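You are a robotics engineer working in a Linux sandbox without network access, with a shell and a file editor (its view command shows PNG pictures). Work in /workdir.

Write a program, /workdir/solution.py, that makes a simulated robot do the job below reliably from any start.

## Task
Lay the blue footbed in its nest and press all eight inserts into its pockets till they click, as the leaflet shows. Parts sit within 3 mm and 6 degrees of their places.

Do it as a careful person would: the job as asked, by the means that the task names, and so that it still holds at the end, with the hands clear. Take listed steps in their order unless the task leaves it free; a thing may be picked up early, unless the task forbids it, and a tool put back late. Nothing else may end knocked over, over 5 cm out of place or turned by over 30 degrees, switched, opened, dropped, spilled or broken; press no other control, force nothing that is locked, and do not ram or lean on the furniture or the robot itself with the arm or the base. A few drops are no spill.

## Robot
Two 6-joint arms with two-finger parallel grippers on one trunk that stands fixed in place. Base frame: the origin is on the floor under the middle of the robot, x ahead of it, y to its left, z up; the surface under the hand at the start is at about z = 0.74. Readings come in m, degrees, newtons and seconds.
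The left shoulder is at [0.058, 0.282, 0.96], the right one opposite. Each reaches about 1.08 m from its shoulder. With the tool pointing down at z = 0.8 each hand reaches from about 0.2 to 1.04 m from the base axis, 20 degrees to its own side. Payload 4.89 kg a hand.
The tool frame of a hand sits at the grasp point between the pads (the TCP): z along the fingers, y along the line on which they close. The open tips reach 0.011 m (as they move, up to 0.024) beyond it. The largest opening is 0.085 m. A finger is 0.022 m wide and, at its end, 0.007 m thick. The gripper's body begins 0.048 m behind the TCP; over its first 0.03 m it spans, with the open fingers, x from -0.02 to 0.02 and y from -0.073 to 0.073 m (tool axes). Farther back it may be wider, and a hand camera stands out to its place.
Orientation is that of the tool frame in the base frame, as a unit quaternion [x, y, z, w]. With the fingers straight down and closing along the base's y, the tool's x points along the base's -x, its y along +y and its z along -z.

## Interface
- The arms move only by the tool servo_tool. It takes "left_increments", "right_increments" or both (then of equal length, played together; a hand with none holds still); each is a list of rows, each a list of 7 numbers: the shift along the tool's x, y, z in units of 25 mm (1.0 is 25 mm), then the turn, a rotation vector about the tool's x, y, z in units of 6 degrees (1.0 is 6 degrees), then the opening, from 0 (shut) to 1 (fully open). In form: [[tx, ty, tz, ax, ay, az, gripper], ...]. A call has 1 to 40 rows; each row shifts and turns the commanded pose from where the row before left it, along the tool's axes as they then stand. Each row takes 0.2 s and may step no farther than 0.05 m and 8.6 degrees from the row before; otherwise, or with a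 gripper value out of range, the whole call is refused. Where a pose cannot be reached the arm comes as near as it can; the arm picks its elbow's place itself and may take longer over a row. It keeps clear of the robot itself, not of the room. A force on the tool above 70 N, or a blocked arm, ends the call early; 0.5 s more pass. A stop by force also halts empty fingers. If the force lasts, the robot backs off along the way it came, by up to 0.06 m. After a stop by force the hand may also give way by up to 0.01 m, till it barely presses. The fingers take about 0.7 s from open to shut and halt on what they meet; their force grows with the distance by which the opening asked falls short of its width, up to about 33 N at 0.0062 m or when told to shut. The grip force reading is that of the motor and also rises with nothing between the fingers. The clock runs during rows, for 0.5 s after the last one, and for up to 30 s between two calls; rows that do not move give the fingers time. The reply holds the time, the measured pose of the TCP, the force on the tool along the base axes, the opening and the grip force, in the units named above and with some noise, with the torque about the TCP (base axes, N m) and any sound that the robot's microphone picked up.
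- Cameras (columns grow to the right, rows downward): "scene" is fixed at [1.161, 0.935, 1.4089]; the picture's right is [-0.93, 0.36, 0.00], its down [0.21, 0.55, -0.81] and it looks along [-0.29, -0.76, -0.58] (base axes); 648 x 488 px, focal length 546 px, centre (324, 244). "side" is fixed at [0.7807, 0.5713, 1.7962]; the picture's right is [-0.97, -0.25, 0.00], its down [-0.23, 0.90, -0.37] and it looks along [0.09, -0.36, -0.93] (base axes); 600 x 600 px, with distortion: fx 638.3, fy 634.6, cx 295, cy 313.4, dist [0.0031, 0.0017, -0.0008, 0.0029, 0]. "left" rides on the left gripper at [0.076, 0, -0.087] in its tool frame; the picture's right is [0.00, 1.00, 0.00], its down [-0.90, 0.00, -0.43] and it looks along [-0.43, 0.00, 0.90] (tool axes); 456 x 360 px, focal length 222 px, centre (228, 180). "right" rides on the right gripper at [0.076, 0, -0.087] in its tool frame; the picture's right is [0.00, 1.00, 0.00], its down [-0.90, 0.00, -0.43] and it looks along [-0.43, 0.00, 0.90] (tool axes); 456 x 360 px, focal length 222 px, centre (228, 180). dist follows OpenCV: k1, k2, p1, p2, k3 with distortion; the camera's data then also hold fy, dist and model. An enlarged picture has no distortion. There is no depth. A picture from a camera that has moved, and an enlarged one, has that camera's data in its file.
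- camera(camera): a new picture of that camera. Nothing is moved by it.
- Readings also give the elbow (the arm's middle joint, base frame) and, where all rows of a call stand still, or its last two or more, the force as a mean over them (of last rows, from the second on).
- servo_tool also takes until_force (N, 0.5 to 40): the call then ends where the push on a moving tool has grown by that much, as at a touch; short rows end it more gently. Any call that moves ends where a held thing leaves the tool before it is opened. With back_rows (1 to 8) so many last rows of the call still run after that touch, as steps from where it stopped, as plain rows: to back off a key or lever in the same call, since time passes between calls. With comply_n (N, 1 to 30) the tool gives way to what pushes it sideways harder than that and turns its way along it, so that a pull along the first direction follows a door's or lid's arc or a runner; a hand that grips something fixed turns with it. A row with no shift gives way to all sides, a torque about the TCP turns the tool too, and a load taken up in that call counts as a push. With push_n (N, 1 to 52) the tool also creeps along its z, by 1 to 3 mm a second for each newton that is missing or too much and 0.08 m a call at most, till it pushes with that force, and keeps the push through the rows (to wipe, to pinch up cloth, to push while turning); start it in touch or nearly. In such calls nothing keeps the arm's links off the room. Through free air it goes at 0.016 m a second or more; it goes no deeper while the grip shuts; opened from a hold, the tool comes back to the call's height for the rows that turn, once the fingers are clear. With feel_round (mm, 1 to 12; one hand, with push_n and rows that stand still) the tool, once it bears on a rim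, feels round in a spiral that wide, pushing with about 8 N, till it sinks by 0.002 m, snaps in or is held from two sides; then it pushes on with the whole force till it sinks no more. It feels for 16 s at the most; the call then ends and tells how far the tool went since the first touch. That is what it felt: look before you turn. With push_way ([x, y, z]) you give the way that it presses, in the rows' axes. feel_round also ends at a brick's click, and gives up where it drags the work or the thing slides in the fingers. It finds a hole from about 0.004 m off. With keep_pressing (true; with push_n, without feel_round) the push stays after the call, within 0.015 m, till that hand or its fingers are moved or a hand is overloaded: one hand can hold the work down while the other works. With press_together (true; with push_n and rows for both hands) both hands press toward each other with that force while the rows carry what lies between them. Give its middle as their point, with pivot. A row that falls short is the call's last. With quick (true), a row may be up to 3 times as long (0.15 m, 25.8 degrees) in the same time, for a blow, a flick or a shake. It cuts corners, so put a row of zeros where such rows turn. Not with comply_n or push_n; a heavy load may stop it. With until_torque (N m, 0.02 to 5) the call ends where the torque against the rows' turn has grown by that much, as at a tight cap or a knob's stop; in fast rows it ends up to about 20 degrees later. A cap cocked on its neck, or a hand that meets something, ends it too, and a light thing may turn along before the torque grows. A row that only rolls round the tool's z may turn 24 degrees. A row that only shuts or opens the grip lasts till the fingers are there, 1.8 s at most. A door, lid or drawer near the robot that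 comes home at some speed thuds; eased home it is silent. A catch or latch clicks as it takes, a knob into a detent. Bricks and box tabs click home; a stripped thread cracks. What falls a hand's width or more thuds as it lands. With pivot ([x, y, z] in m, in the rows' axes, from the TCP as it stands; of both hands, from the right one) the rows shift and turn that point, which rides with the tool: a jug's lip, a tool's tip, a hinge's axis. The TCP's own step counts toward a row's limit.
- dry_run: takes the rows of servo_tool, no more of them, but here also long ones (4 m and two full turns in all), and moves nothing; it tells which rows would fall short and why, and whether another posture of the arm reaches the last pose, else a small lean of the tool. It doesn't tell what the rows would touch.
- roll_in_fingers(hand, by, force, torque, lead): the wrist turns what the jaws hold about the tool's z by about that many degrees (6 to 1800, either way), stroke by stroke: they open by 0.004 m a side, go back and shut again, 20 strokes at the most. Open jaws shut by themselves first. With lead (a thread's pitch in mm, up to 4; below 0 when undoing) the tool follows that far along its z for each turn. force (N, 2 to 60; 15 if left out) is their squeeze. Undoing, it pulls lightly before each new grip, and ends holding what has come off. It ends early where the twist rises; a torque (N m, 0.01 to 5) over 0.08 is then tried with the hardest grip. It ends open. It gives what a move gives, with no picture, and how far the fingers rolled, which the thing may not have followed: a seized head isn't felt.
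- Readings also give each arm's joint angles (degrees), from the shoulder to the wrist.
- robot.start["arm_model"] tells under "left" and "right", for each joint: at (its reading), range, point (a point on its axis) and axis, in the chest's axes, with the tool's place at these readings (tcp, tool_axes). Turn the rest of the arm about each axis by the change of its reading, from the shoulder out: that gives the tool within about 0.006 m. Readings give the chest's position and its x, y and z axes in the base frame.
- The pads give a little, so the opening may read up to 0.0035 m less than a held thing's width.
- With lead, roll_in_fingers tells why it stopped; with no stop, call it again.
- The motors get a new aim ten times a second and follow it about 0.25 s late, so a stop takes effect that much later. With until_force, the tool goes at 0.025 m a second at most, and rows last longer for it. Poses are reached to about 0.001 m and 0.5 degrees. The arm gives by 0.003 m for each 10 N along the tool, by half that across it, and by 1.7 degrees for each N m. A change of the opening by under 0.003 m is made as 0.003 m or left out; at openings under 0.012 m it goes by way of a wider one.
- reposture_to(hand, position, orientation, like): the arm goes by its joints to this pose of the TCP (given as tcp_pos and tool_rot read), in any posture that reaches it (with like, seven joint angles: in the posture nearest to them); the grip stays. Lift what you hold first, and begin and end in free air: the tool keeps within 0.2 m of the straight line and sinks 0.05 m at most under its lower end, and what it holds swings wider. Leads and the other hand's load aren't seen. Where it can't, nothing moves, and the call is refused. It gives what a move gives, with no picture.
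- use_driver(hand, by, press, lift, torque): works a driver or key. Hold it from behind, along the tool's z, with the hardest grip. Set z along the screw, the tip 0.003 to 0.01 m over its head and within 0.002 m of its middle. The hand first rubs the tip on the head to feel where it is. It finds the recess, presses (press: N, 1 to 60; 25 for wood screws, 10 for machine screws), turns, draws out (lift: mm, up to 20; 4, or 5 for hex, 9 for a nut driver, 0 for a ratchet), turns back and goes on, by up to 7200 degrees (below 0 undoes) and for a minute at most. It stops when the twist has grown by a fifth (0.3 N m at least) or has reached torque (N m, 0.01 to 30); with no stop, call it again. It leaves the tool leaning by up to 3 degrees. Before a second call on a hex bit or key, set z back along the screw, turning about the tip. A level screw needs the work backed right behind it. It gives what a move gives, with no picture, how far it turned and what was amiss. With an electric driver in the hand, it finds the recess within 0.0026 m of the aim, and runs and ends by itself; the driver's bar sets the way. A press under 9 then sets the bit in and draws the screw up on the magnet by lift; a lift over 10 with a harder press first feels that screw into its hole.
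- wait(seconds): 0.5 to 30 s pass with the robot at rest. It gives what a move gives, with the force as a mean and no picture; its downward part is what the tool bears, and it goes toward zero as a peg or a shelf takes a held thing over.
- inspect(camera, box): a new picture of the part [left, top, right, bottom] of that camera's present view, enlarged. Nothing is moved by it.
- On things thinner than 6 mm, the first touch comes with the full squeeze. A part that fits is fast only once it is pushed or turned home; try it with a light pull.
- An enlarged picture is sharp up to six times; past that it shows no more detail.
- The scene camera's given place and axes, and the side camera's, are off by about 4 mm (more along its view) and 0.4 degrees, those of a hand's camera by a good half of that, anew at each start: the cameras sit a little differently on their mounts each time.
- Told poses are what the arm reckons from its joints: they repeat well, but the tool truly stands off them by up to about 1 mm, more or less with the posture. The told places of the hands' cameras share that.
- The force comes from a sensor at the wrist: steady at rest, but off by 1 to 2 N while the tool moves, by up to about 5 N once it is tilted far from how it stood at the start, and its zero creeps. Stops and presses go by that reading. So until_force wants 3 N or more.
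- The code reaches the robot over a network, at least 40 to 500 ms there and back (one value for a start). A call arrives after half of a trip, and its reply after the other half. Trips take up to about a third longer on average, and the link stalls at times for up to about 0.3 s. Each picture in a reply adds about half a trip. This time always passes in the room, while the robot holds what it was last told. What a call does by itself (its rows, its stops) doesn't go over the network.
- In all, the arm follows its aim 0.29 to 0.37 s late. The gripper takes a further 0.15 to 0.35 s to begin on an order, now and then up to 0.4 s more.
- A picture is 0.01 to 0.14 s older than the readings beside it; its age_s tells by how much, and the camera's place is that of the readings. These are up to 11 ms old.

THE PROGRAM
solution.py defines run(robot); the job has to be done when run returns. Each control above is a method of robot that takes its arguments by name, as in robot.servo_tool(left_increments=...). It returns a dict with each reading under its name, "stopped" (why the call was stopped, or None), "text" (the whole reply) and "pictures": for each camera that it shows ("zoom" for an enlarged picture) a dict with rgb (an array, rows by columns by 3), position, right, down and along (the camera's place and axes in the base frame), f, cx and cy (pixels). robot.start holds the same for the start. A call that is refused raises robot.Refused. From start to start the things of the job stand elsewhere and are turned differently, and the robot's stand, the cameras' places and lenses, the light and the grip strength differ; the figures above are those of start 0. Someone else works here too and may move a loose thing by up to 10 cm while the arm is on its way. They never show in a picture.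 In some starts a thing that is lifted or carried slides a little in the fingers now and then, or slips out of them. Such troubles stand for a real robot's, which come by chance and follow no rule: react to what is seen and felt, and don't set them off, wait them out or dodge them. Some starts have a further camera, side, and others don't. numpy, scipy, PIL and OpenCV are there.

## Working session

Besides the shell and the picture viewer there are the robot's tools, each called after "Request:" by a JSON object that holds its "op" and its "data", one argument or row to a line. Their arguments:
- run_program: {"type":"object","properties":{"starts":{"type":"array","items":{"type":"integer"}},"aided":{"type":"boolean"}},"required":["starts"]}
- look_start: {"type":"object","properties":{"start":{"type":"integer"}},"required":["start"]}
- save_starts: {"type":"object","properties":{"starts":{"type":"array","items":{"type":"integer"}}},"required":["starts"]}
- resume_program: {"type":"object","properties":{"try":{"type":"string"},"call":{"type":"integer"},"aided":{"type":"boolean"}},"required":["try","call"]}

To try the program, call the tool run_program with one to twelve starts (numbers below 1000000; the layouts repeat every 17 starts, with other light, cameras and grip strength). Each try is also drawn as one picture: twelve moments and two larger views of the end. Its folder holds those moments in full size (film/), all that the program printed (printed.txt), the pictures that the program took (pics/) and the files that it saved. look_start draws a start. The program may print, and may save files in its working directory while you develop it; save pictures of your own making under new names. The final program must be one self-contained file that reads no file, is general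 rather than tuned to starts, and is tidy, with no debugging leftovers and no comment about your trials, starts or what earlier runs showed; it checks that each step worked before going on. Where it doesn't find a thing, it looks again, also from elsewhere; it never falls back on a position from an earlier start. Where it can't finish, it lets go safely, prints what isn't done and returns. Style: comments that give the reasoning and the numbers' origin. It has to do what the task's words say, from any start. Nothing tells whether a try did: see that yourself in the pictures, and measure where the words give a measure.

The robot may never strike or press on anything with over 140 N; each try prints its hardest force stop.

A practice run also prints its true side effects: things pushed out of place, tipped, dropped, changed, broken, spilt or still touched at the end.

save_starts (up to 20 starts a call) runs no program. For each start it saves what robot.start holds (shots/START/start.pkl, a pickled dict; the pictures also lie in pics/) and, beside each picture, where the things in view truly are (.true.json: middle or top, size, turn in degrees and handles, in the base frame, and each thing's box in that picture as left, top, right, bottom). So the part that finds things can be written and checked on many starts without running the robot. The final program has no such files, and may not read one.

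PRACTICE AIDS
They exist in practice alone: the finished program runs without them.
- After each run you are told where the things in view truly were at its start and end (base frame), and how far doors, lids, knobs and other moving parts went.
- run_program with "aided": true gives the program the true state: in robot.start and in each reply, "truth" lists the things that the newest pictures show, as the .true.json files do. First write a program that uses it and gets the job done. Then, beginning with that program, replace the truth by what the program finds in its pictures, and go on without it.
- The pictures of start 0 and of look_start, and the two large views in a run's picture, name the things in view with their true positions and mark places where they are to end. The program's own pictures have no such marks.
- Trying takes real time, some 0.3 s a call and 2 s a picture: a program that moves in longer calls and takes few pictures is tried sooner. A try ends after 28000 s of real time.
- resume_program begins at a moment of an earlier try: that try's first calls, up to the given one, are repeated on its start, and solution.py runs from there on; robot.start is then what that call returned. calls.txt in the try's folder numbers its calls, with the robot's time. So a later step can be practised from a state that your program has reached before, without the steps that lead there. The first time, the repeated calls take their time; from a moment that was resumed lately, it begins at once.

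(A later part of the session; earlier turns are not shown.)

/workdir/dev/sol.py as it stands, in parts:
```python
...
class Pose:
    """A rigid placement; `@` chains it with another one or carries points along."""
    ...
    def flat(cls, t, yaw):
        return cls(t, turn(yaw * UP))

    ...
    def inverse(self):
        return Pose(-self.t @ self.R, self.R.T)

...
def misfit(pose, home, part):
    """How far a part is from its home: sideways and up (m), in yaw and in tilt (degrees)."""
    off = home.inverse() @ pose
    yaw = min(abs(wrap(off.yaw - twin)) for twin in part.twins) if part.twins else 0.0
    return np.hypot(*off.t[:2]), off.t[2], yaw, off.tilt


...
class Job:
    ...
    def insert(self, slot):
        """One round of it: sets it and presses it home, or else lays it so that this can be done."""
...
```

Request:
{"op": "run_program", "data": {
  "starts": [241,242,243,244,245,246,247,248,249,250,251,252]
}}

```text
start 241: the program ran to its end; ended at 547 s after 259 calls; force stops 0; side effects: none; picture: runs/030_start241/film.png
truly, at the start (base frame, m): footbed nest middle [0.906, 0.204, 0.751], turned 117.0 degrees; blue footbed middle [1.122, 0.411, 0.76], turned -17.0 degrees; heel ring middle [0.733, 0.035, 0.752], turned -115.0 degrees; arch rib middle [0.713, 0.135, 0.75], turned -108.0 degrees; arch rib middle [0.658, 0.043, 0.752], turned -138.0 degrees; green ball cushion middle [0.802, -0.099, 0.752], turned -127.0 degrees; yellow ball cushion middle [0.849, 0.043, 0.751], turned 59.0 degrees; purple toe cushion middle [0.751, -0.048, 0.752], turned -130.0 degrees; pink toe cushion middle [0.863, -0.038, 0.752], turned -144.0 degrees; heel plug middle [0.795, 0.076, 0.754], turned 126.0 degrees; yellow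 cloth middle [0.656, -0.202, 0.756], its own corners [[0.622, -0.174, 0.759], [0.561, -0.271, 0.741], [0.658, -0.136, 0.751], [0.731, -0.177, 0.745]], 23% lying open; cushion board middle [0.766, -0.002, 0.744], turned -135.0 degrees
truly, at the end (base frame, m): footbed nest middle [0.906, 0.204, 0.751], turned 117.0 degrees; blue footbed middle [0.907, 0.204, 0.756], turned 117.0 degrees; heel ring middle [0.942, 0.112, 0.76], turned -105.0 degrees; arch rib middle [0.913, 0.166, 0.76], turned -63.0 degrees; arch rib middle [0.93, 0.175, 0.76], turned -62.0 degrees; green ball cushion middle [0.866, 0.233, 0.76], turned 117.0 degrees; yellow ball cushion middle [0.906, 0.258, 0.76], turned 116.0 degrees; purple toe cushion middle [0.84, 0.284, 0.76], turned 116.0 degrees; pink toe cushion middle [0.879, 0.304, 0.76], turned 117.0 degrees; heel plug middle [0.942, 0.112, 0.761], turned 128.0 degrees; cushion board middle [0.766, -0.002, 0.744], turned -135.0 degrees
The footbed lies in its nest with all eight inserts clicked home.

start 242: the program ran to its end; ended at 514 s after 241 calls; force stops 0; side effects: none; picture: runs/030_start242/film.png
truly, at the start (base frame, m): footbed nest middle [0.861, 0.284, 0.751], turned -135.0 degrees; blue footbed middle [1.116, 0.471, 0.76], turned -57.0 degrees; heel ring middle [0.656, 0.099, 0.752], turned 49.0 degrees; arch rib middle [0.683, 0.266, 0.744], turned -58.0 degrees; arch rib middle [0.571, 0.128, 0.751], turned 8.0 degrees; green ball cushion middle [0.722, -0.022, 0.752], turned -128.0 degrees; yellow ball cushion middle [0.741, 0.083, 0.752], turned -141.0 degrees; purple toe cushion middle [0.68, 0.023, 0.752], turned -130.0 degrees; pink toe cushion middle [0.792, 0.033,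 0.752], turned -144.0 degrees; heel plug middle [0.73, 0.166, 0.749], turned 149.0 degrees; yellow cloth middle [0.585, -0.131, 0.756], its own corners [[0.551, -0.103, 0.759], [0.491, -0.2, 0.741], [0.587, -0.065, 0.751], [0.66, -0.106, 0.745]], 23% lying open; cushion board middle [0.695, 0.069, 0.744], turned -135.0 degrees
truly, at the end (base frame, m): footbed nest middle [0.861, 0.284, 0.751], turned -135.0 degrees; blue footbed middle [0.862, 0.285, 0.756], turned -135.0 degrees; heel ring middle [0.939, 0.346, 0.76], turned 64.0 degrees; arch rib middle [0.896, 0.302, 0.76], turned -135.0 degrees; arch rib middle [0.883, 0.315, 0.76], turned 44.0 degrees; green ball cushion middle [0.846, 0.237, 0.76], turned -135.0 degrees; yellow ball cushion middle [0.81, 0.268, 0.76], turned -135.0 degrees; purple toe cushion middle [0.806, 0.197, 0.76], turned -135.0 degrees; pink toe cushion middle [0.775, 0.228, 0.76], turned -136.0 degrees; heel plug middle [0.939, 0.346, 0.761], turned 149.0 degrees; cushion board middle [0.695, 0.068, 0.744], turned -135.0 degrees; yellow cloth middle [0.585, -0.131, 0.756], its own corners [[0.551, -0.103, 0.759], [0.491, -0.2, 0.741], [0.587, -0.065, 0.751], [0.66, -0.106, 0.745]], 23% lying open
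The footbed lies in its nest with all eight inserts clicked home.

start 243: the program ran to its end; ended at 613 s after 258 calls; force stops 0; side effects: none; picture: runs/030_start243/film.png
truly, at the start (base frame, m): footbed nest middle [0.865, 0.193, 0.751], turned -32.0 degrees; blue footbed middle [1.088, 0.335, 0.76], turned -69.0 degrees; heel ring middle [0.665, -0.033, 0.752], turned -135.0 degrees; arch rib middle [0.681, 0.099, 0.751], turned 134.0 degrees; arch rib middle [0.623, 0.008, 0.752], turned -138.0 degrees; green ball cushion middle [0.793, -0.169, 0.75], turned 175.0 degrees; yellow ball cushion middle [0.769, -0.04, 0.752], turned -120.0 degrees; purple toe cushion middle [0.716, -0.083, 0.752], turned -130.0 degrees; pink toe cushion middle [0.822, -0.087, 0.752], turned 88.0 degrees; heel plug middle [0.725, 0.028, 0.754], turned -135.0 degrees; yellow cloth middle [0.621, -0.237, 0.756], its own corners [[0.586, -0.209, 0.759], [0.526, -0.306, 0.741], [0.622, -0.171, 0.751], [0.695, -0.212, 0.745]], 23% lying open; cushion board middle [0.73, -0.037, 0.744], turned -135.0 degrees
truly, at the end (base frame, m): footbed nest middle [0.865, 0.193, 0.751], turned -32.0 degrees; blue footbed middle [0.866, 0.193, 0.756], turned -32.0 degrees; heel ring middle [0.789, 0.255, 0.76], turned -107.0 degrees; arch rib middle [0.832, 0.207, 0.76], turned 148.0 degrees; arch rib middle [0.842, 0.223, 0.76], turned -32.0 degrees; green ball cushion middle [0.917, 0.189, 0.76], turned -32.0 degrees; yellow ball cushion middle [0.895, 0.147, 0.76], turned -32.0 degrees; purple toe cushion middle [0.965, 0.159, 0.76], turned -32.0 degrees; pink toe cushion middle [0.941, 0.122, 0.76], turned -32.0 degrees; heel plug middle [0.789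, 0.255, 0.761], turned -124.0 degrees; cushion board middle [0.73, -0.037, 0.744], turned -135.0 degrees; yellow cloth middle [0.621, -0.237, 0.756], its own corners [[0.586, -0.209, 0.759], [0.526, -0.306, 0.741], [0.622, -0.171, 0.751], [0.695, -0.212, 0.745]], 23% lying open
The footbed lies in its nest with all eight inserts clicked home.

start 244: the program ran to its end; ended at 538 s after 244 calls; force stops 0; side effects: none; picture: runs/030_start244/film.png
truly, at the start (base frame, m): footbed nest middle [0.879, 0.219, 0.751], turned -79.0 degrees; blue footbed middle [1.091, 0.361, 0.76], turned -52.0 degrees; heel ring middle [0.665, -0.033, 0.752], turned -135.0 degrees; arch rib middle [0.616, 0.121, 0.744], turned 16.0 degrees; arch rib middle [0.623, 0.008, 0.752], turned -138.0 degrees; green ball cushion middle [0.785, -0.164, 0.752], turned 138.0 degrees; yellow ball cushion middle [0.862, -0.06, 0.752], turned -57.0 degrees; purple toe cushion middle [0.716, -0.083, 0.752], turned -130.0 degrees; pink toe cushion middle [0.802, -0.086, 0.752], turned 47.0 degrees; heel plug middle [0.765, 0.072, 0.746], turned 28.0 degrees; yellow cloth middle [0.621, -0.237, 0.756], its own corners [[0.586, -0.209, 0.759], [0.526, -0.306, 0.741], [0.622, -0.171, 0.751], [0.695, -0.212, 0.745]], 23% lying open; cushion board middle [0.73, -0.037, 0.744], turned -135.0 degrees
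truly, at the end (base frame, m): footbed nest middle [0.879, 0.219, 0.751], turned -79.0 degrees; blue footbed middle [0.879, 0.219, 0.756], turned -79.0 degrees; heel ring middle [0.872, 0.317, 0.76], turned -109.0 degrees; arch rib middle [0.885, 0.257, 0.76], turned 100.0 degrees; arch rib middle [0.866, 0.253, 0.76], turned -79.0 degrees; green ball cushion middle [0.911, 0.179, 0.76], turned -80.0 degrees; yellow ball cushion middle [0.865, 0.167, 0.76], turned -79.0 degrees; purple toe cushion middle [0.921, 0.124, 0.76], turned -79.0 degrees; pink toe cushion middle [0.878, 0.116, 0.76], turned -80.0 degrees; heel plug middle [0.872, 0.317, 0.761], turned 56.0 degrees; cushion board middle [0.731, -0.037, 0.744], turned -135.0 degrees; yellow cloth middle [0.621, -0.237, 0.756], its own corners [[0.586, -0.209, 0.759], [0.526, -0.306, 0.741], [0.622, -0.171, 0.751], [0.695, -0.212, 0.745]], 23% lying open
The footbed lies in its nest with all eight inserts clicked home.

start 245: the program ran to its end; ended at 601 s after 294 calls; force stops 0; side effects: none; picture: runs/030_start245/film.png
truly, at the start (base frame, m): footbed nest middle [0.842, 0.279, 0.751], turned -35.0 degrees; blue footbed middle [1.068, 0.487, 0.76], turned -16.0 degrees; heel ring middle [0.629, 0.074, 0.752], turned -135.0 degrees; arch rib middle [0.698, 0.236, 0.744], turned -29.0 degrees; arch rib middle [0.588, 0.114, 0.752], turned -138.0 degrees; green ball cushion middle [0.731, -0.028, 0.752], turned -127.0 degrees; yellow ball cushion middle [0.741, 0.083, 0.752], turned -141.0 degrees; purple toe cushion middle [0.68, 0.023, 0.752], turned -130.0 degrees; pink toe cushion middle [0.694, 0.156, 0.752], turned -169.0 degrees; heel plug middle [0.783,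 0.132, 0.746], turned 61.0 degrees; yellow cloth middle [0.585, -0.131, 0.756], its own corners [[0.551, -0.103, 0.759], [0.491, -0.2, 0.741], [0.587, -0.065, 0.751], [0.66, -0.106, 0.745]], 23% lying open; cushion board middle [0.695, 0.069, 0.744], turned -135.0 degrees
truly, at the end (base frame, m): footbed nest middle [0.842, 0.279, 0.751], turned -35.0 degrees; blue footbed middle [0.842, 0.279, 0.756], turned -35.0 degrees; heel ring middle [0.768, 0.344, 0.76], turned -110.0 degrees; arch rib middle [0.809, 0.294, 0.76], turned -35.0 degrees; arch rib middle [0.82, 0.31, 0.76], turned -35.0 degrees; green ball cushion middle [0.892, 0.273, 0.76], turned -35.0 degrees; yellow ball cushion middle [0.869, 0.232, 0.76], turned -35.0 degrees; purple toe cushion middle [0.939, 0.241, 0.76], turned -35.0 degrees; pink toe cushion middle [0.914, 0.205, 0.76], turned -35.0 degrees; heel plug middle [0.768, 0.344, 0.761], turned 71.0 degrees; cushion board middle [0.695, 0.069, 0.744], turned -135.0 degrees; yellow cloth middle [0.585, -0.131, 0.756], its own corners [[0.551, -0.103, 0.759], [0.491, -0.2, 0.741], [0.587, -0.065, 0.751], [0.66, -0.106, 0.745]], 23% lying open
To lay the footbed in its nest: the move was cut short (stopped in row 8 (left hand): the held thing left the tool; the commanded pose is now the measured one).
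To press in the first arch rib: it is no longer where it was seen.
To press in the yellow ball cushion: the move was cut short (stopped in row 7 (left hand): the held thing left the tool; the commanded pose is now the measured one).
The footbed lies in its nest with all eight inserts clicked home.

start 246: the program ran to its end; ended at 627 s after 257 calls; force stops 0; side effects: none; picture: runs/030_start246/film.png
truly, at the start (base frame, m): footbed nest middle [0.843, 0.211, 0.751], turned -65.0 degrees; blue footbed middle [1.118, 0.366, 0.76], turned -63.0 degrees; heel ring middle [0.669, -0.03, 0.752], turned -136.0 degrees; arch rib middle [0.628, 0.16, 0.744], turned 120.0 degrees; arch rib middle [0.766, 0.082, 0.746], turned 112.0 degrees; green ball cushion middle [0.769, -0.134, 0.752], turned -128.0 degrees; yellow ball cushion middle [0.781, -0.022, 0.752], turned -142.0 degrees; purple toe cushion middle [0.719, -0.082, 0.752], turned -131.0 degrees; pink toe cushion middle [0.864, -0.05, 0.752], turned 80.0 degrees; heel plug middle [0.661, 0.023, 0.754], turned 128.0 degrees; yellow cloth middle [0.621, -0.237, 0.756], its own corners [[0.586, -0.209, 0.759], [0.526, -0.306, 0.741], [0.622, -0.171, 0.751], [0.695, -0.212, 0.745]], 23% lying open; cushion board middle [0.735, -0.036, 0.744], turned -136.0 degrees
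truly, at the end (base frame, m): footbed nest middle [0.843, 0.211, 0.751], turned -65.0 degrees; blue footbed middle [0.844, 0.212, 0.756], turned -65.0 degrees; heel ring middle [0.812, 0.305, 0.76], turned -111.0 degrees; arch rib middle [0.84, 0.249, 0.76], turned 114.0 degrees; arch rib middle [0.822, 0.241, 0.76], turned 115.0 degrees; green ball cushion middle [0.884, 0.181, 0.76], turned -65.0 degrees; yellow ball cushion middle [0.842, 0.157, 0.76], turned -65.0 degrees; purple toe cushion middle [0.907, 0.129, 0.76], turned -66.0 degrees; pink toe cushion middle [0.868, 0.111, 0.76], turned -66.0 degrees; heel plug middle [0.812, 0.305, 0.761], turned 158.0 degrees; cushion board middle [0.735, -0.036, 0.744], turned -136.0 degrees; yellow cloth middle [0.621, -0.237, 0.756], its own corners [[0.586, -0.209, 0.759], [0.526, -0.306, 0.741], [0.622, -0.171, 0.751], [0.695, -0.212, 0.745]], 23% lying open
The footbed lies in its nest with all eight inserts clicked home.

start 247: the program ran to its end; ended at 677 s after 303 calls; force stops 0; side effects: none; picture: runs/030_start247/film.png
truly, at the start (base frame, m): footbed nest middle [0.858, 0.178, 0.751], turned -76.0 degrees; blue footbed middle [1.073, 0.357, 0.76], turned -23.0 degrees; heel ring middle [0.677, -0.029, 0.752], turned 131.0 degrees; arch rib middle [0.665, 0.079, 0.752], turned 120.0 degrees; arch rib middle [0.624, 0.014, 0.752], turned -141.0 degrees; green ball cushion middle [0.76, -0.135, 0.752], turned -130.0 degrees; yellow ball cushion middle [0.775, -0.024, 0.752], turned -144.0 degrees; purple toe cushion middle [0.711, -0.082, 0.752], turned -133.0 degrees; pink toe cushion middle [0.82, -0.065, 0.752], turned 53.0 degrees; heel plug middle [0.712,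 0.019, 0.754], turned -141.0 degrees; yellow cloth middle [0.621, -0.237, 0.756], its own corners [[0.586, -0.209, 0.759], [0.526, -0.306, 0.741], [0.622, -0.171, 0.751], [0.695, -0.212, 0.745]], 23% lying open; cushion board middle [0.729, -0.037, 0.744], turned -138.0 degrees
truly, at the end (base frame, m): footbed nest middle [0.865, 0.248, 0.751], turned -76.0 degrees; blue footbed middle [0.866, 0.248, 0.756], turned -76.0 degrees; heel ring middle [0.853, 0.345, 0.76], turned 161.0 degrees; arch rib middle [0.869, 0.285, 0.76], turned 104.0 degrees; arch rib middle [0.85, 0.281, 0.76], turned -76.0 degrees; green ball cushion middle [0.899, 0.209, 0.76], turned -76.0 degrees; yellow ball cushion middle [0.854, 0.194, 0.76], turned -76.0 degrees; purple toe cushion middle [0.913, 0.155, 0.76], turned -76.0 degrees; pink toe cushion middle [0.87, 0.144, 0.76], turned -76.0 degrees; heel plug middle [0.853, 0.345, 0.761], turned -111.0 degrees; cushion board middle [0.729, -0.037, 0.744], turned -138.0 degrees; yellow cloth middle [0.621, -0.237, 0.756], its own corners [[0.586, -0.209, 0.759], [0.526, -0.306, 0.741], [0.622, -0.171, 0.751], [0.695, -0.212, 0.745]], 23% lying open
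To find the nest: the views of the nest don't agree.
To press in the pink toe cushion: the move was cut short (stopped in row 10 (left hand): the held thing left the tool; the commanded pose is now the measured one).
To press in the pink toe cushion: it has slid in the fingers.
The footbed lies in its nest with all eight inserts clicked home.

start 248: the program ran to its end; ended at 545 s after 271 calls; force stops 0; side effects: none; picture: runs/030_start248/film.png
truly, at the start (base frame, m): footbed nest middle [0.889, 0.209, 0.751], turned -132.0 degrees; blue footbed middle [1.069, 0.416, 0.76], turned -49.0 degrees; heel ring middle [0.629, 0.003, 0.752], turned -135.0 degrees; arch rib middle [0.76, 0.27, 0.744], turned -177.0 degrees; arch rib middle [0.635, 0.096, 0.752], turned 135.0 degrees; green ball cushion middle [0.731, -0.099, 0.752], turned -127.0 degrees; yellow ball cushion middle [0.741, 0.013, 0.752], turned -141.0 degrees; purple toe cushion middle [0.68, -0.048, 0.752], turned -130.0 degrees; pink toe cushion middle [0.818, 0.003, 0.751], turned -140.0 degrees; heel plug middle [0.685, 0.045, 0.754], turned 67.0 degrees; yellow cloth middle [0.585, -0.202, 0.756], its own corners [[0.551, -0.174, 0.759], [0.491, -0.271, 0.741], [0.587, -0.136, 0.751], [0.66, -0.177, 0.745]], 23% lying open; cushion board middle [0.695, -0.002, 0.744], turned -135.0 degrees
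truly, at the end (base frame, m): footbed nest middle [0.889, 0.209, 0.751], turned -132.0 degrees; blue footbed middle [0.889, 0.21, 0.756], turned -133.0 degrees; heel ring middle [0.963, 0.274, 0.76], turned -117.0 degrees; arch rib middle [0.922, 0.228, 0.76], turned -132.0 degrees; arch rib middle [0.908, 0.241, 0.76], turned -133.0 degrees; green ball cushion middle [0.875, 0.161, 0.76], turned -133.0 degrees; yellow ball cushion middle [0.838, 0.19, 0.76], turned -133.0 degrees; purple toe cushion middle [0.837, 0.119, 0.76], turned -133.0 degrees; pink toe cushion middle [0.805, 0.149, 0.76], turned -132.0 degrees; heel plug middle [0.963, 0.274, 0.761], turned 88.0 degrees; cushion board middle [0.695, -0.002, 0.744], turned -135.0 degrees; yellow cloth middle [0.585, -0.202, 0.756], its own corners [[0.551, -0.174, 0.759], [0.491, -0.271, 0.741], [0.587, -0.136, 0.751], [0.66, -0.177, 0.745]], 23% lying open
To lay the footbed in its nest: the move was cut short (stopped in row 8 (left hand): the held thing left the tool; the commanded pose is now the measured one).
The footbed lies in its nest with all eight inserts clicked home.

start 249: the program ran to its end; ended at 824 s after 331 calls; force stops 0; side effects: none; picture: runs/030_start249/film.png
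truly, at the start (base frame, m): footbed nest middle [0.877, 0.236, 0.751], turned 139.0 degrees; blue footbed middle [1.108, 0.376, 0.76], turned -59.0 degrees; heel ring middle [0.665, -0.033, 0.752], turned -135.0 degrees; arch rib middle [0.758, 0.159, 0.744], turned -113.0 degrees; arch rib middle [0.623, 0.008, 0.752], turned -138.0 degrees; green ball cushion middle [0.791, -0.124, 0.752], turned 108.0 degrees; yellow ball cushion middle [0.757, -0.011, 0.752], turned 52.0 degrees; purple toe cushion middle [0.716, -0.083, 0.752], turned -130.0 degrees; pink toe cushion middle [0.855, -0.039, 0.752], turned -160.0 degrees; heel plug middle [0.708, 0.019, 0.754], turned -35.0 degrees; yellow cloth middle [0.621, -0.237, 0.756], its own corners [[0.586, -0.209, 0.759], [0.526, -0.306, 0.741], [0.622, -0.171, 0.751], [0.695, -0.212, 0.745]], 23% lying open; cushion board middle [0.73, -0.037, 0.744], turned -135.0 degrees
truly, at the end (base frame, m): footbed nest middle [0.877, 0.236, 0.751], turned 139.0 degrees; blue footbed middle [0.878, 0.236, 0.756], turned 139.0 degrees; heel ring middle [0.945, 0.163, 0.76], turned -109.0 degrees; arch rib middle [0.898, 0.203, 0.76], turned -41.0 degrees; arch rib middle [0.91, 0.217, 0.76], turned -41.0 degrees; green ball cushion middle [0.829, 0.247, 0.76], turned 139.0 degrees; yellow ball cushion middle [0.857, 0.286, 0.76], turned 139.0 degrees; purple toe cushion middle [0.786, 0.284, 0.76], turned 139.0 degrees; pink toe cushion middle [0.815, 0.318, 0.76], turned 139.0 degrees; heel plug middle [0.945, 0.163, 0.761], turned -41.0 degrees; cushion board middle [0.731, -0.038, 0.744], turned -135.0 degrees; yellow cloth middle [0.621, -0.237, 0.756], its own corners [[0.586, -0.209, 0.759], [0.526, -0.306, 0.741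], [0.622, -0.171, 0.751], [0.695, -0.212, 0.745]], 23% lying open
To lay the footbed in its nest: it is no longer where it was seen.
To press in the heel ring: the move was cut short (stopped in row 5 (left hand): the held thing left the tool; the commanded pose is now the measured one).
To press in the heel plug: the move was cut short (stopped in row 10 (left hand): the held thing left the tool; the commanded pose is now the measured one).
To press in the second arch rib: the move was cut short (stopped in row 14 (left hand): the held thing left the tool; the commanded pose is now the measured one).
To press in the green ball cushion: the move was cut short (stopped in row 12 (left hand): the held thing left the tool; the commanded pose is now the measured one).
The footbed lies in its nest with all eight inserts clicked home.

start 250: the program ran to its end; ended at 584 s after 281 calls; force stops 0; side effects: none; picture: runs/030_start250/film.png
truly, at the start (base frame, m): footbed nest middle [0.913, 0.187, 0.751], turned -140.0 degrees; blue footbed middle [1.125, 0.377, 0.76], turned -26.0 degrees; heel ring middle [0.773, 0.018, 0.752], turned -144.0 degrees; arch rib middle [0.687, 0.108, 0.744], turned -137.0 degrees; arch rib middle [0.612, 0.041, 0.75], turned -55.0 degrees; green ball cushion middle [0.767, -0.134, 0.752], turned -127.0 degrees; yellow ball cushion middle [0.87, -0.04, 0.75], turned -63.0 degrees; purple toe cushion middle [0.716, -0.083, 0.752], turned -130.0 degrees; pink toe cushion middle [0.816, -0.086, 0.752], turned 159.0 degrees; heel plug middle [0.694, 0.03, 0.754], turned -153.0 degrees; yellow cloth middle [0.621, -0.237, 0.756], its own corners [[0.586, -0.209, 0.759], [0.526, -0.306, 0.741], [0.622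, -0.171, 0.751], [0.695, -0.212, 0.745]], 23% lying open; cushion board middle [0.73, -0.037, 0.744], turned -135.0 degrees
truly, at the end (base frame, m): footbed nest middle [0.913, 0.187, 0.751], turned -140.0 degrees; blue footbed middle [0.914, 0.187, 0.756], turned -139.0 degrees; heel ring middle [0.995, 0.243, 0.76], turned -133.0 degrees; arch rib middle [0.936, 0.216, 0.76], turned 40.0 degrees; arch rib middle [0.949, 0.202, 0.76], turned 40.0 degrees; green ball cushion middle [0.895, 0.14, 0.76], turned -139.0 degrees; yellow ball cushion middle [0.861, 0.174, 0.76], turned -140.0 degrees; purple toe cushion middle [0.852, 0.103, 0.76], turned -139.0 degrees; pink toe cushion middle [0.823, 0.137, 0.76], turned -139.0 degrees; heel plug middle [0.995, 0.243, 0.761], turned -136.0 degrees; cushion board middle [0.731, -0.037, 0.744], turned -135.0 degrees; yellow cloth middle [0.621, -0.237, 0.756], its own corners [[0.586, -0.209, 0.759], [0.526, -0.306, 0.741], [0.622, -0.171, 0.751], [0.695, -0.212, 0.745]], 23% lying open
To lay the footbed in its nest: the move was cut short (stopped in row 10 (left hand): the held thing left the tool; the commanded pose is now the measured one).
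To press in the green ball cushion: the move was cut short (stopped in row 4 (left hand): the held thing left the tool; the commanded pose is now the measured one).
To press in the green ball cushion: the move was cut short (stopped in row 11 (left hand): the held thing left the tool; the commanded pose is now the measured one).
The footbed lies in its nest with all eight inserts clicked home.

start 251: the program ran to its end; ended at 519 s after 242 calls; force stops 0; side effects: none; picture: runs/030_start251/film.png
truly, at the start (base frame, m): footbed nest middle [0.86, 0.198, 0.751], turned -52.0 degrees; blue footbed middle [1.127, 0.359, 0.76], turned -41.0 degrees; heel ring middle [0.665, -0.033, 0.752], turned -135.0 degrees; arch rib middle [0.699, 0.105, 0.752], turned -78.0 degrees; arch rib middle [0.626, 0.044, 0.751], turned -44.0 degrees; green ball cushion middle [0.779, -0.136, 0.752], turned 147.0 degrees; yellow ball cushion middle [0.776, -0.023, 0.752], turned -141.0 degrees; purple toe cushion middle [0.716, -0.083, 0.752], turned -130.0 degrees; pink toe cushion middle [0.827, -0.074, 0.752], turned -144.0 degrees; heel plug middle [0.706, -0.01, 0.754], turned 122.0 degrees; yellow cloth middle [0.621, -0.237, 0.756], its own corners [[0.586, -0.209, 0.759], [0.526, -0.306, 0.741], [0.622, -0.171, 0.751], [0.695, -0.212, 0.745]], 23% lying open; cushion board middle [0.73, -0.037, 0.744], turned -135.0 degrees
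truly, at the end (base frame, m): footbed nest middle [0.86, 0.198, 0.751], turned -52.0 degrees; blue footbed middle [0.86, 0.199, 0.756], turned -52.0 degrees; heel ring middle [0.808, 0.283, 0.76], turned -112.0 degrees; arch rib middle [0.847, 0.235, 0.76], turned -52.0 degrees; arch rib middle [0.832, 0.223, 0.76], turned -53.0 degrees; green ball cushion middle [0.906, 0.178, 0.76], turned -52.0 degrees; yellow ball cushion middle [0.871, 0.146, 0.76], turned -52.0 degrees; purple toe cushion middle [0.94, 0.133, 0.76], turned -52.0 degrees; pink toe cushion middle [0.905, 0.106, 0.76], turned -52.0 degrees; heel plug middle [0.808, 0.283, 0.761], turned 146.0 degrees; cushion board middle [0.731, -0.037, 0.744], turned -135.0 degrees; yellow cloth middle [0.621, -0.237, 0.756], its own corners [[0.586, -0.209, 0.759], [0.526, -0.306, 0.741], [0.622, -0.171, 0.751], [0.695, -0.212, 0.745]], 23% lying open
The footbed lies in its nest with all eight inserts clicked home.

start 252: the program ran to its end; ended at 584 s after 248 calls; force stops 0; side effects: none; picture: runs/030_start252/film.png
truly, at the start (base frame, m): footbed nest middle [0.899, 0.261, 0.751], turned 152.0 degrees; blue footbed middle [1.096, 0.38, 0.76], turned -30.0 degrees; heel ring middle [0.825, 0.026, 0.749], turned -77.0 degrees; arch rib middle [0.696, 0.101, 0.752], turned -93.0 degrees; arch rib middle [0.623, 0.034, 0.752], turned 167.0 degrees; green ball cushion middle [0.779, -0.125, 0.752], turned -123.0 degrees; yellow ball cushion middle [0.782, -0.013, 0.752], turned -137.0 degrees; purple toe cushion middle [0.725, -0.078, 0.752], turned -126.0 degrees; pink toe cushion middle [0.836, -0.061, 0.752], turned -140.0 degrees; heel plug middle [0.737, 0.009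, 0.754], turned -101.0 degrees; yellow cloth middle [0.621, -0.237, 0.756], its own corners [[0.586, -0.209, 0.759], [0.526, -0.306, 0.741], [0.622, -0.171, 0.751], [0.695, -0.212, 0.745]], 23% lying open; cushion board middle [0.737, -0.031, 0.744], turned -131.0 degrees
truly, at the end (base frame, m): footbed nest middle [0.899, 0.261, 0.751], turned 152.0 degrees; blue footbed middle [0.9, 0.261, 0.756], turned 151.0 degrees; heel ring middle [0.981, 0.205, 0.76], turned -106.0 degrees; arch rib middle [0.926, 0.233, 0.76], turned -29.0 degrees; arch rib middle [0.935, 0.25, 0.76], turned 152.0 degrees; green ball cushion middle [0.849, 0.262, 0.76], turned 151.0 degrees; yellow ball cushion middle [0.868, 0.305, 0.76], turned 151.0 degrees; purple toe cushion middle [0.799, 0.289, 0.76], turned 151.0 degrees; pink toe cushion middle [0.82, 0.327, 0.76], turned 151.0 degrees; heel plug middle [0.981, 0.205, 0.761], turned -83.0 degrees; cushion board middle [0.737, -0.031, 0.744], turned -131.0 degrees; yellow cloth middle [0.621, -0.237, 0.756], its own corners [[0.586, -0.209, 0.759], [0.526, -0.306, 0.741], [0.622, -0.171, 0.751], [0.695, -0.212, 0.745]], 23% lying open
The footbed lies in its nest with all eight inserts clicked home.
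```

```bash
cd /workdir && ls runs/030_start249 && cat > /tmp/chk.py <<'EOF'
import numpy as np, sys
sys.path.insert(0,'/workdir')
import solution as S
# nest, footbed, ring, rib, rib, green, yellow, purple, pink, plug : x, y (mm), yaw
E={
241:[(906,204,117),(907,204,117),(942,112,0),(913,166,-63),(930,175,-62),(866,233,117),(906,258,116),(840,284,116),(879,304,117),(942,112,0)],
242:[(861,284,-135),(862,285,-135),(939,346,0),(896,302,-135),(883,315,44),(846,237,-135),(810,268,-135),(806,197,-135),(775,228,-136),(939,346,0)],
243:[(865,193,-32),(866,193,-32),(789,255,0),(832,207,148),(842,223,-32),(917,189,-32),(895,147,-32),(965,159,-32),(941,122,-32),(789,255,0)],
244:[(879,219,-79),(879,219,-79),(872,317,0),(885,257,100),(866,253,-79),(911,179,-80),(865,167,-79),(921,124,-79),(878,116,-80),(872,317,0)],
245:[(842,279,-35),(842,279,-35),(768,344,0),(809,294,-35),(820,310,-35),(892,273,-35),(869,232,-35),(939,241,-35),(914,205,-35),(768,344,0)],
246:[(843,211,-65),(844,212,-65),(812,305,0),(840,249,114),(822,241,115),(884,181,-65),(842,157,-65),(907,129,-66),(868,111,-66),(812,305,0)],
247:[(865,248,-76),(866,248,-76),(853,345,0),(869,285,104),(850,281,-76),(899,209,-76),(854,194,-76),(913,155,-76),(870,144,-76),(853,345,0)],
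248:[(889,209,-132),(889,210,-133),(963,274,0),(922,228,-132),(908,241,-133),(875,161,-133),(838,190,-133),(837,119,-133),(805,149,-132),(963,274,0)],
249:[(877,236,139),(878,236,139),(945,163,0),(898,203,-41),(910,217,-41),(829,247,139),(857,286,139),(786,284,139),(815,318,139),(945,163,0)],
250:[(913,187,-140),(914,187,-139),(995,243,0),(936,216,40),(949,202,40),(895,140,-139),(861,174,-140),(852,103,-139),(823,137,-139),(995,243,0)],
251:[(860,198,-52),(860,199,-52),(808,283,0),(847,235,-52),(832,223,-53),(906,178,-52),(871,146,-52),(940,133,-52),(905,106,-52),(808,283,0)],
252:[(899,261,152),(900,261,151),(981,205,0),(926,233,-29),(935,250,152),(849,262,151),(868,305,151),(799,289,151),(820,327,151),(981,205,0)],
}
parts=[S.RING_PART,S.RIB_PART,S.RIB_PART,S.GREEN_PART,S.YELLOW_PART,S.PURPLE_PART,S.PINK_PART,S.PLUG_PART]
P=lambda e:S.Pose.flat([e[0]/1e3,e[1]/1e3,0],e[2])
for s,e in E.items():
    nest,bed=P(e[0]),P(e[1]); o=nest.inverse()@bed
    ms=[min((S.misfit(P(x),bed@sl.place,p) for sl in S.SLOTS if sl.part is p),key=lambda m:m[0]) for p,x in zip(parts,e[2:])]
    print(s,'footbed %.1f mm %.0f deg'%(1e3*np.hypot(*o.t[:2]),abs(o.yaw)),'| inserts worst %.1f mm %.0f deg'%(1e3*max(m[0] for m in ms),max(m[2] for m in ms)))
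EOF
python3 /tmp/chk.py; rm -rf __pycache__; for s in $(seq 241 252); do echo -n "$s: "; grep -c "left the tool" runs/030_start$s/printed.txt; done; cmp solution.py dev/sol.py && echo plain
```

```text
calls.txt
film
film.png
pics
printed.txt
solution.py
241 footbed 1.0 mm 0 deg | inserts worst 0.7 mm 1 deg
242 footbed 1.4 mm 0 deg | inserts worst 1.1 mm 1 deg
243 footbed 1.0 mm 0 deg | inserts worst 1.5 mm 0 deg
244 footbed 0.0 mm 0 deg | inserts worst 1.6 mm 1 deg
245 footbed 0.0 mm 0 deg | inserts worst 1.2 mm 0 deg
246 footbed 1.4 mm 0 deg | inserts worst 1.5 mm 1 deg
247 footbed 1.0 mm 0 deg | inserts worst 1.1 mm 0 deg
248 footbed 1.0 mm 1 deg | inserts worst 0.9 mm 1 deg
249 footbed 1.0 mm 0 deg | inserts worst 1.0 mm 0 deg
250 footbed 1.0 mm 1 deg | inserts worst 1.5 mm 1 deg
251 footbed 1.0 mm 0 deg | inserts worst 1.4 mm 1 deg
252 footbed 1.0 mm 1 deg | inserts worst 1.6 mm 1 deg
241: 0
242: 0
243: 0
244: 0
245: 2
246: 0
247: 1
248: 1
249: 4
250: 3
251: 0
252: 0
plain
```

View /workdir/runs/030_start249/film.png

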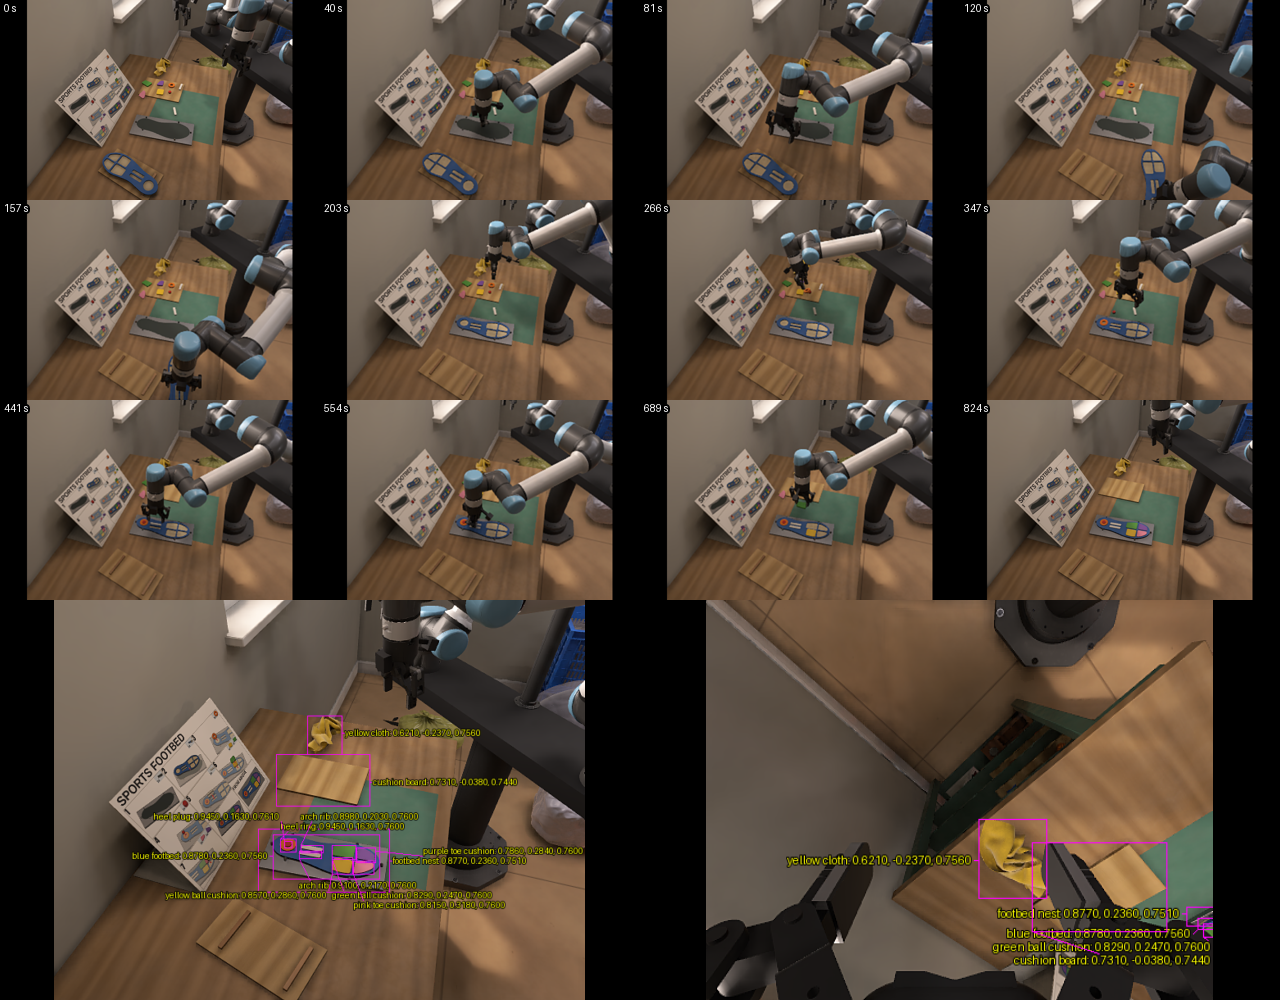

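View /workdir/runs/030_start247/film.png

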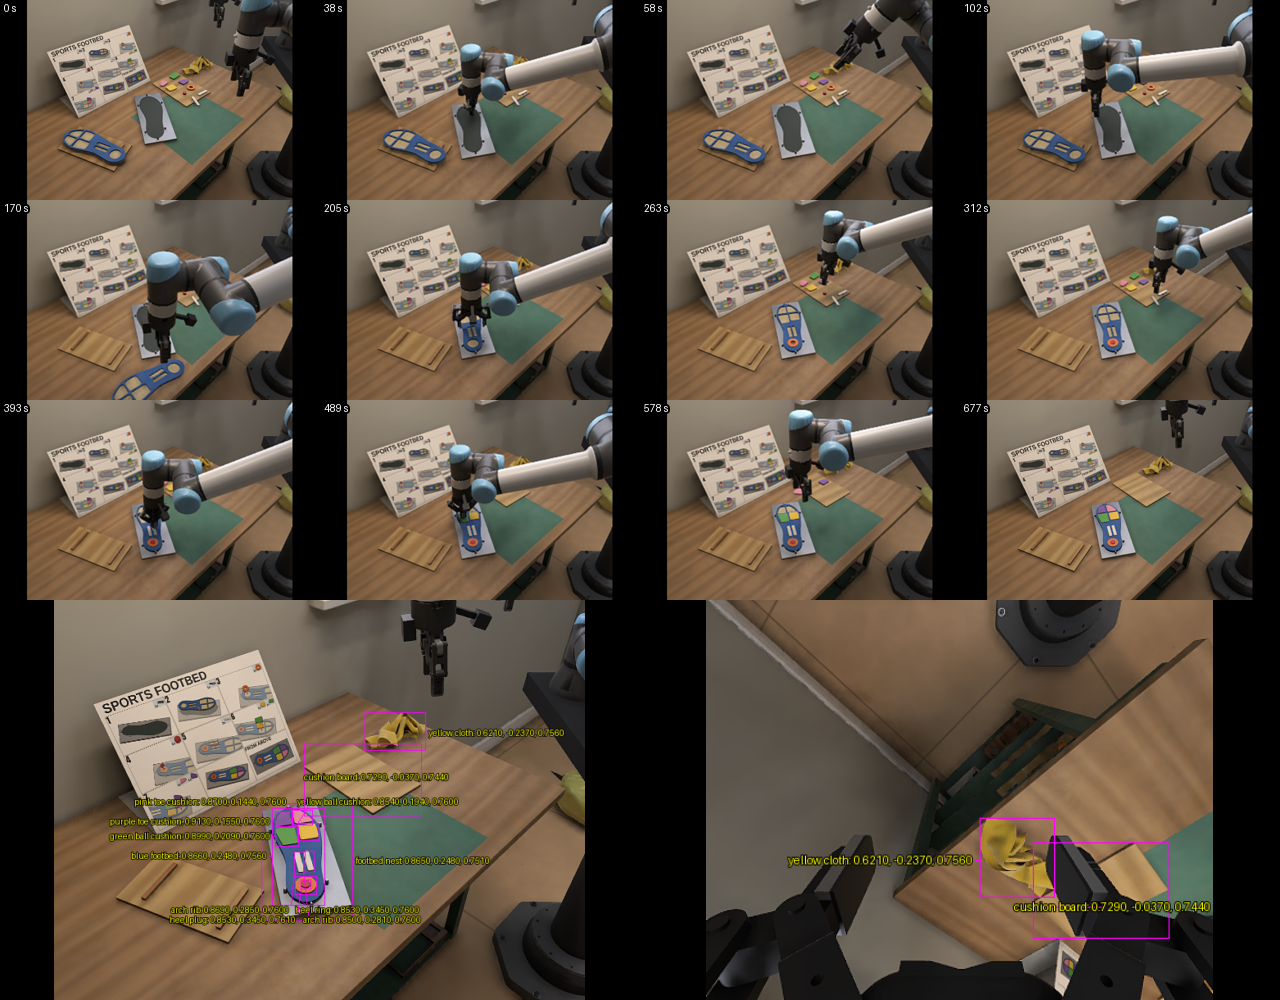

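```bash
cd /workdir && head -40 runs/030_start247/calls.txt | cut -c1-220; ls runs/030_start247/pics | head -30
```

```text
1 2.2 s servo_tool
2 4.4 s servo_tool
3 4.5 s camera
4 7.2 s servo_tool
5 7.3 s camera
6 9.4 s servo_tool
7 9.5 s camera
8 12.4 s servo_tool
9 12.5 s camera
10 30.8 s servo_tool
11 30.9 s camera
12 34.3 s servo_tool
13 35.5 s servo_tool
14 38.4 s servo_tool
15 42.8 s servo_tool
16 43.0 s camera
17 46.7 s servo_tool
18 46.8 s camera
19 50.5 s servo_tool
20 50.6 s camera
21 52.7 s servo_tool
22 58.1 s servo_tool
23 58.2 s camera
24 61.0 s servo_tool
25 61.2 s camera
26 63.6 s servo_tool
27 63.8 s camera
28 66.7 s servo_tool
29 66.8 s camera
30 86.0 s servo_tool
31 86.2 s camera
32 89.7 s servo_tool
33 90.9 s servo_tool
34 93.8 s servo_tool
35 98.2 s servo_tool
36 98.4 s camera
37 102.0 s servo_tool
38 102.2 s camera
39 105.9 s servo_tool
40 106.0 s camera
000_left.json
000_left.png
000_right.json
000_right.png
000_scene.json
000_scene.png
000_side.json
000_side.png
003_left.json
003_left.png
006_left.json
006_left.png
008_left.json
008_left.png
011_left.json
011_left.png
014_left.json
014_left.png
020_left.json
020_left.png
023_left.json
023_left.png
025_left.json
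025_left.png
030_left.json
030_left.png
032_left.json
032_left.png
035_left.json
035_left.png
```

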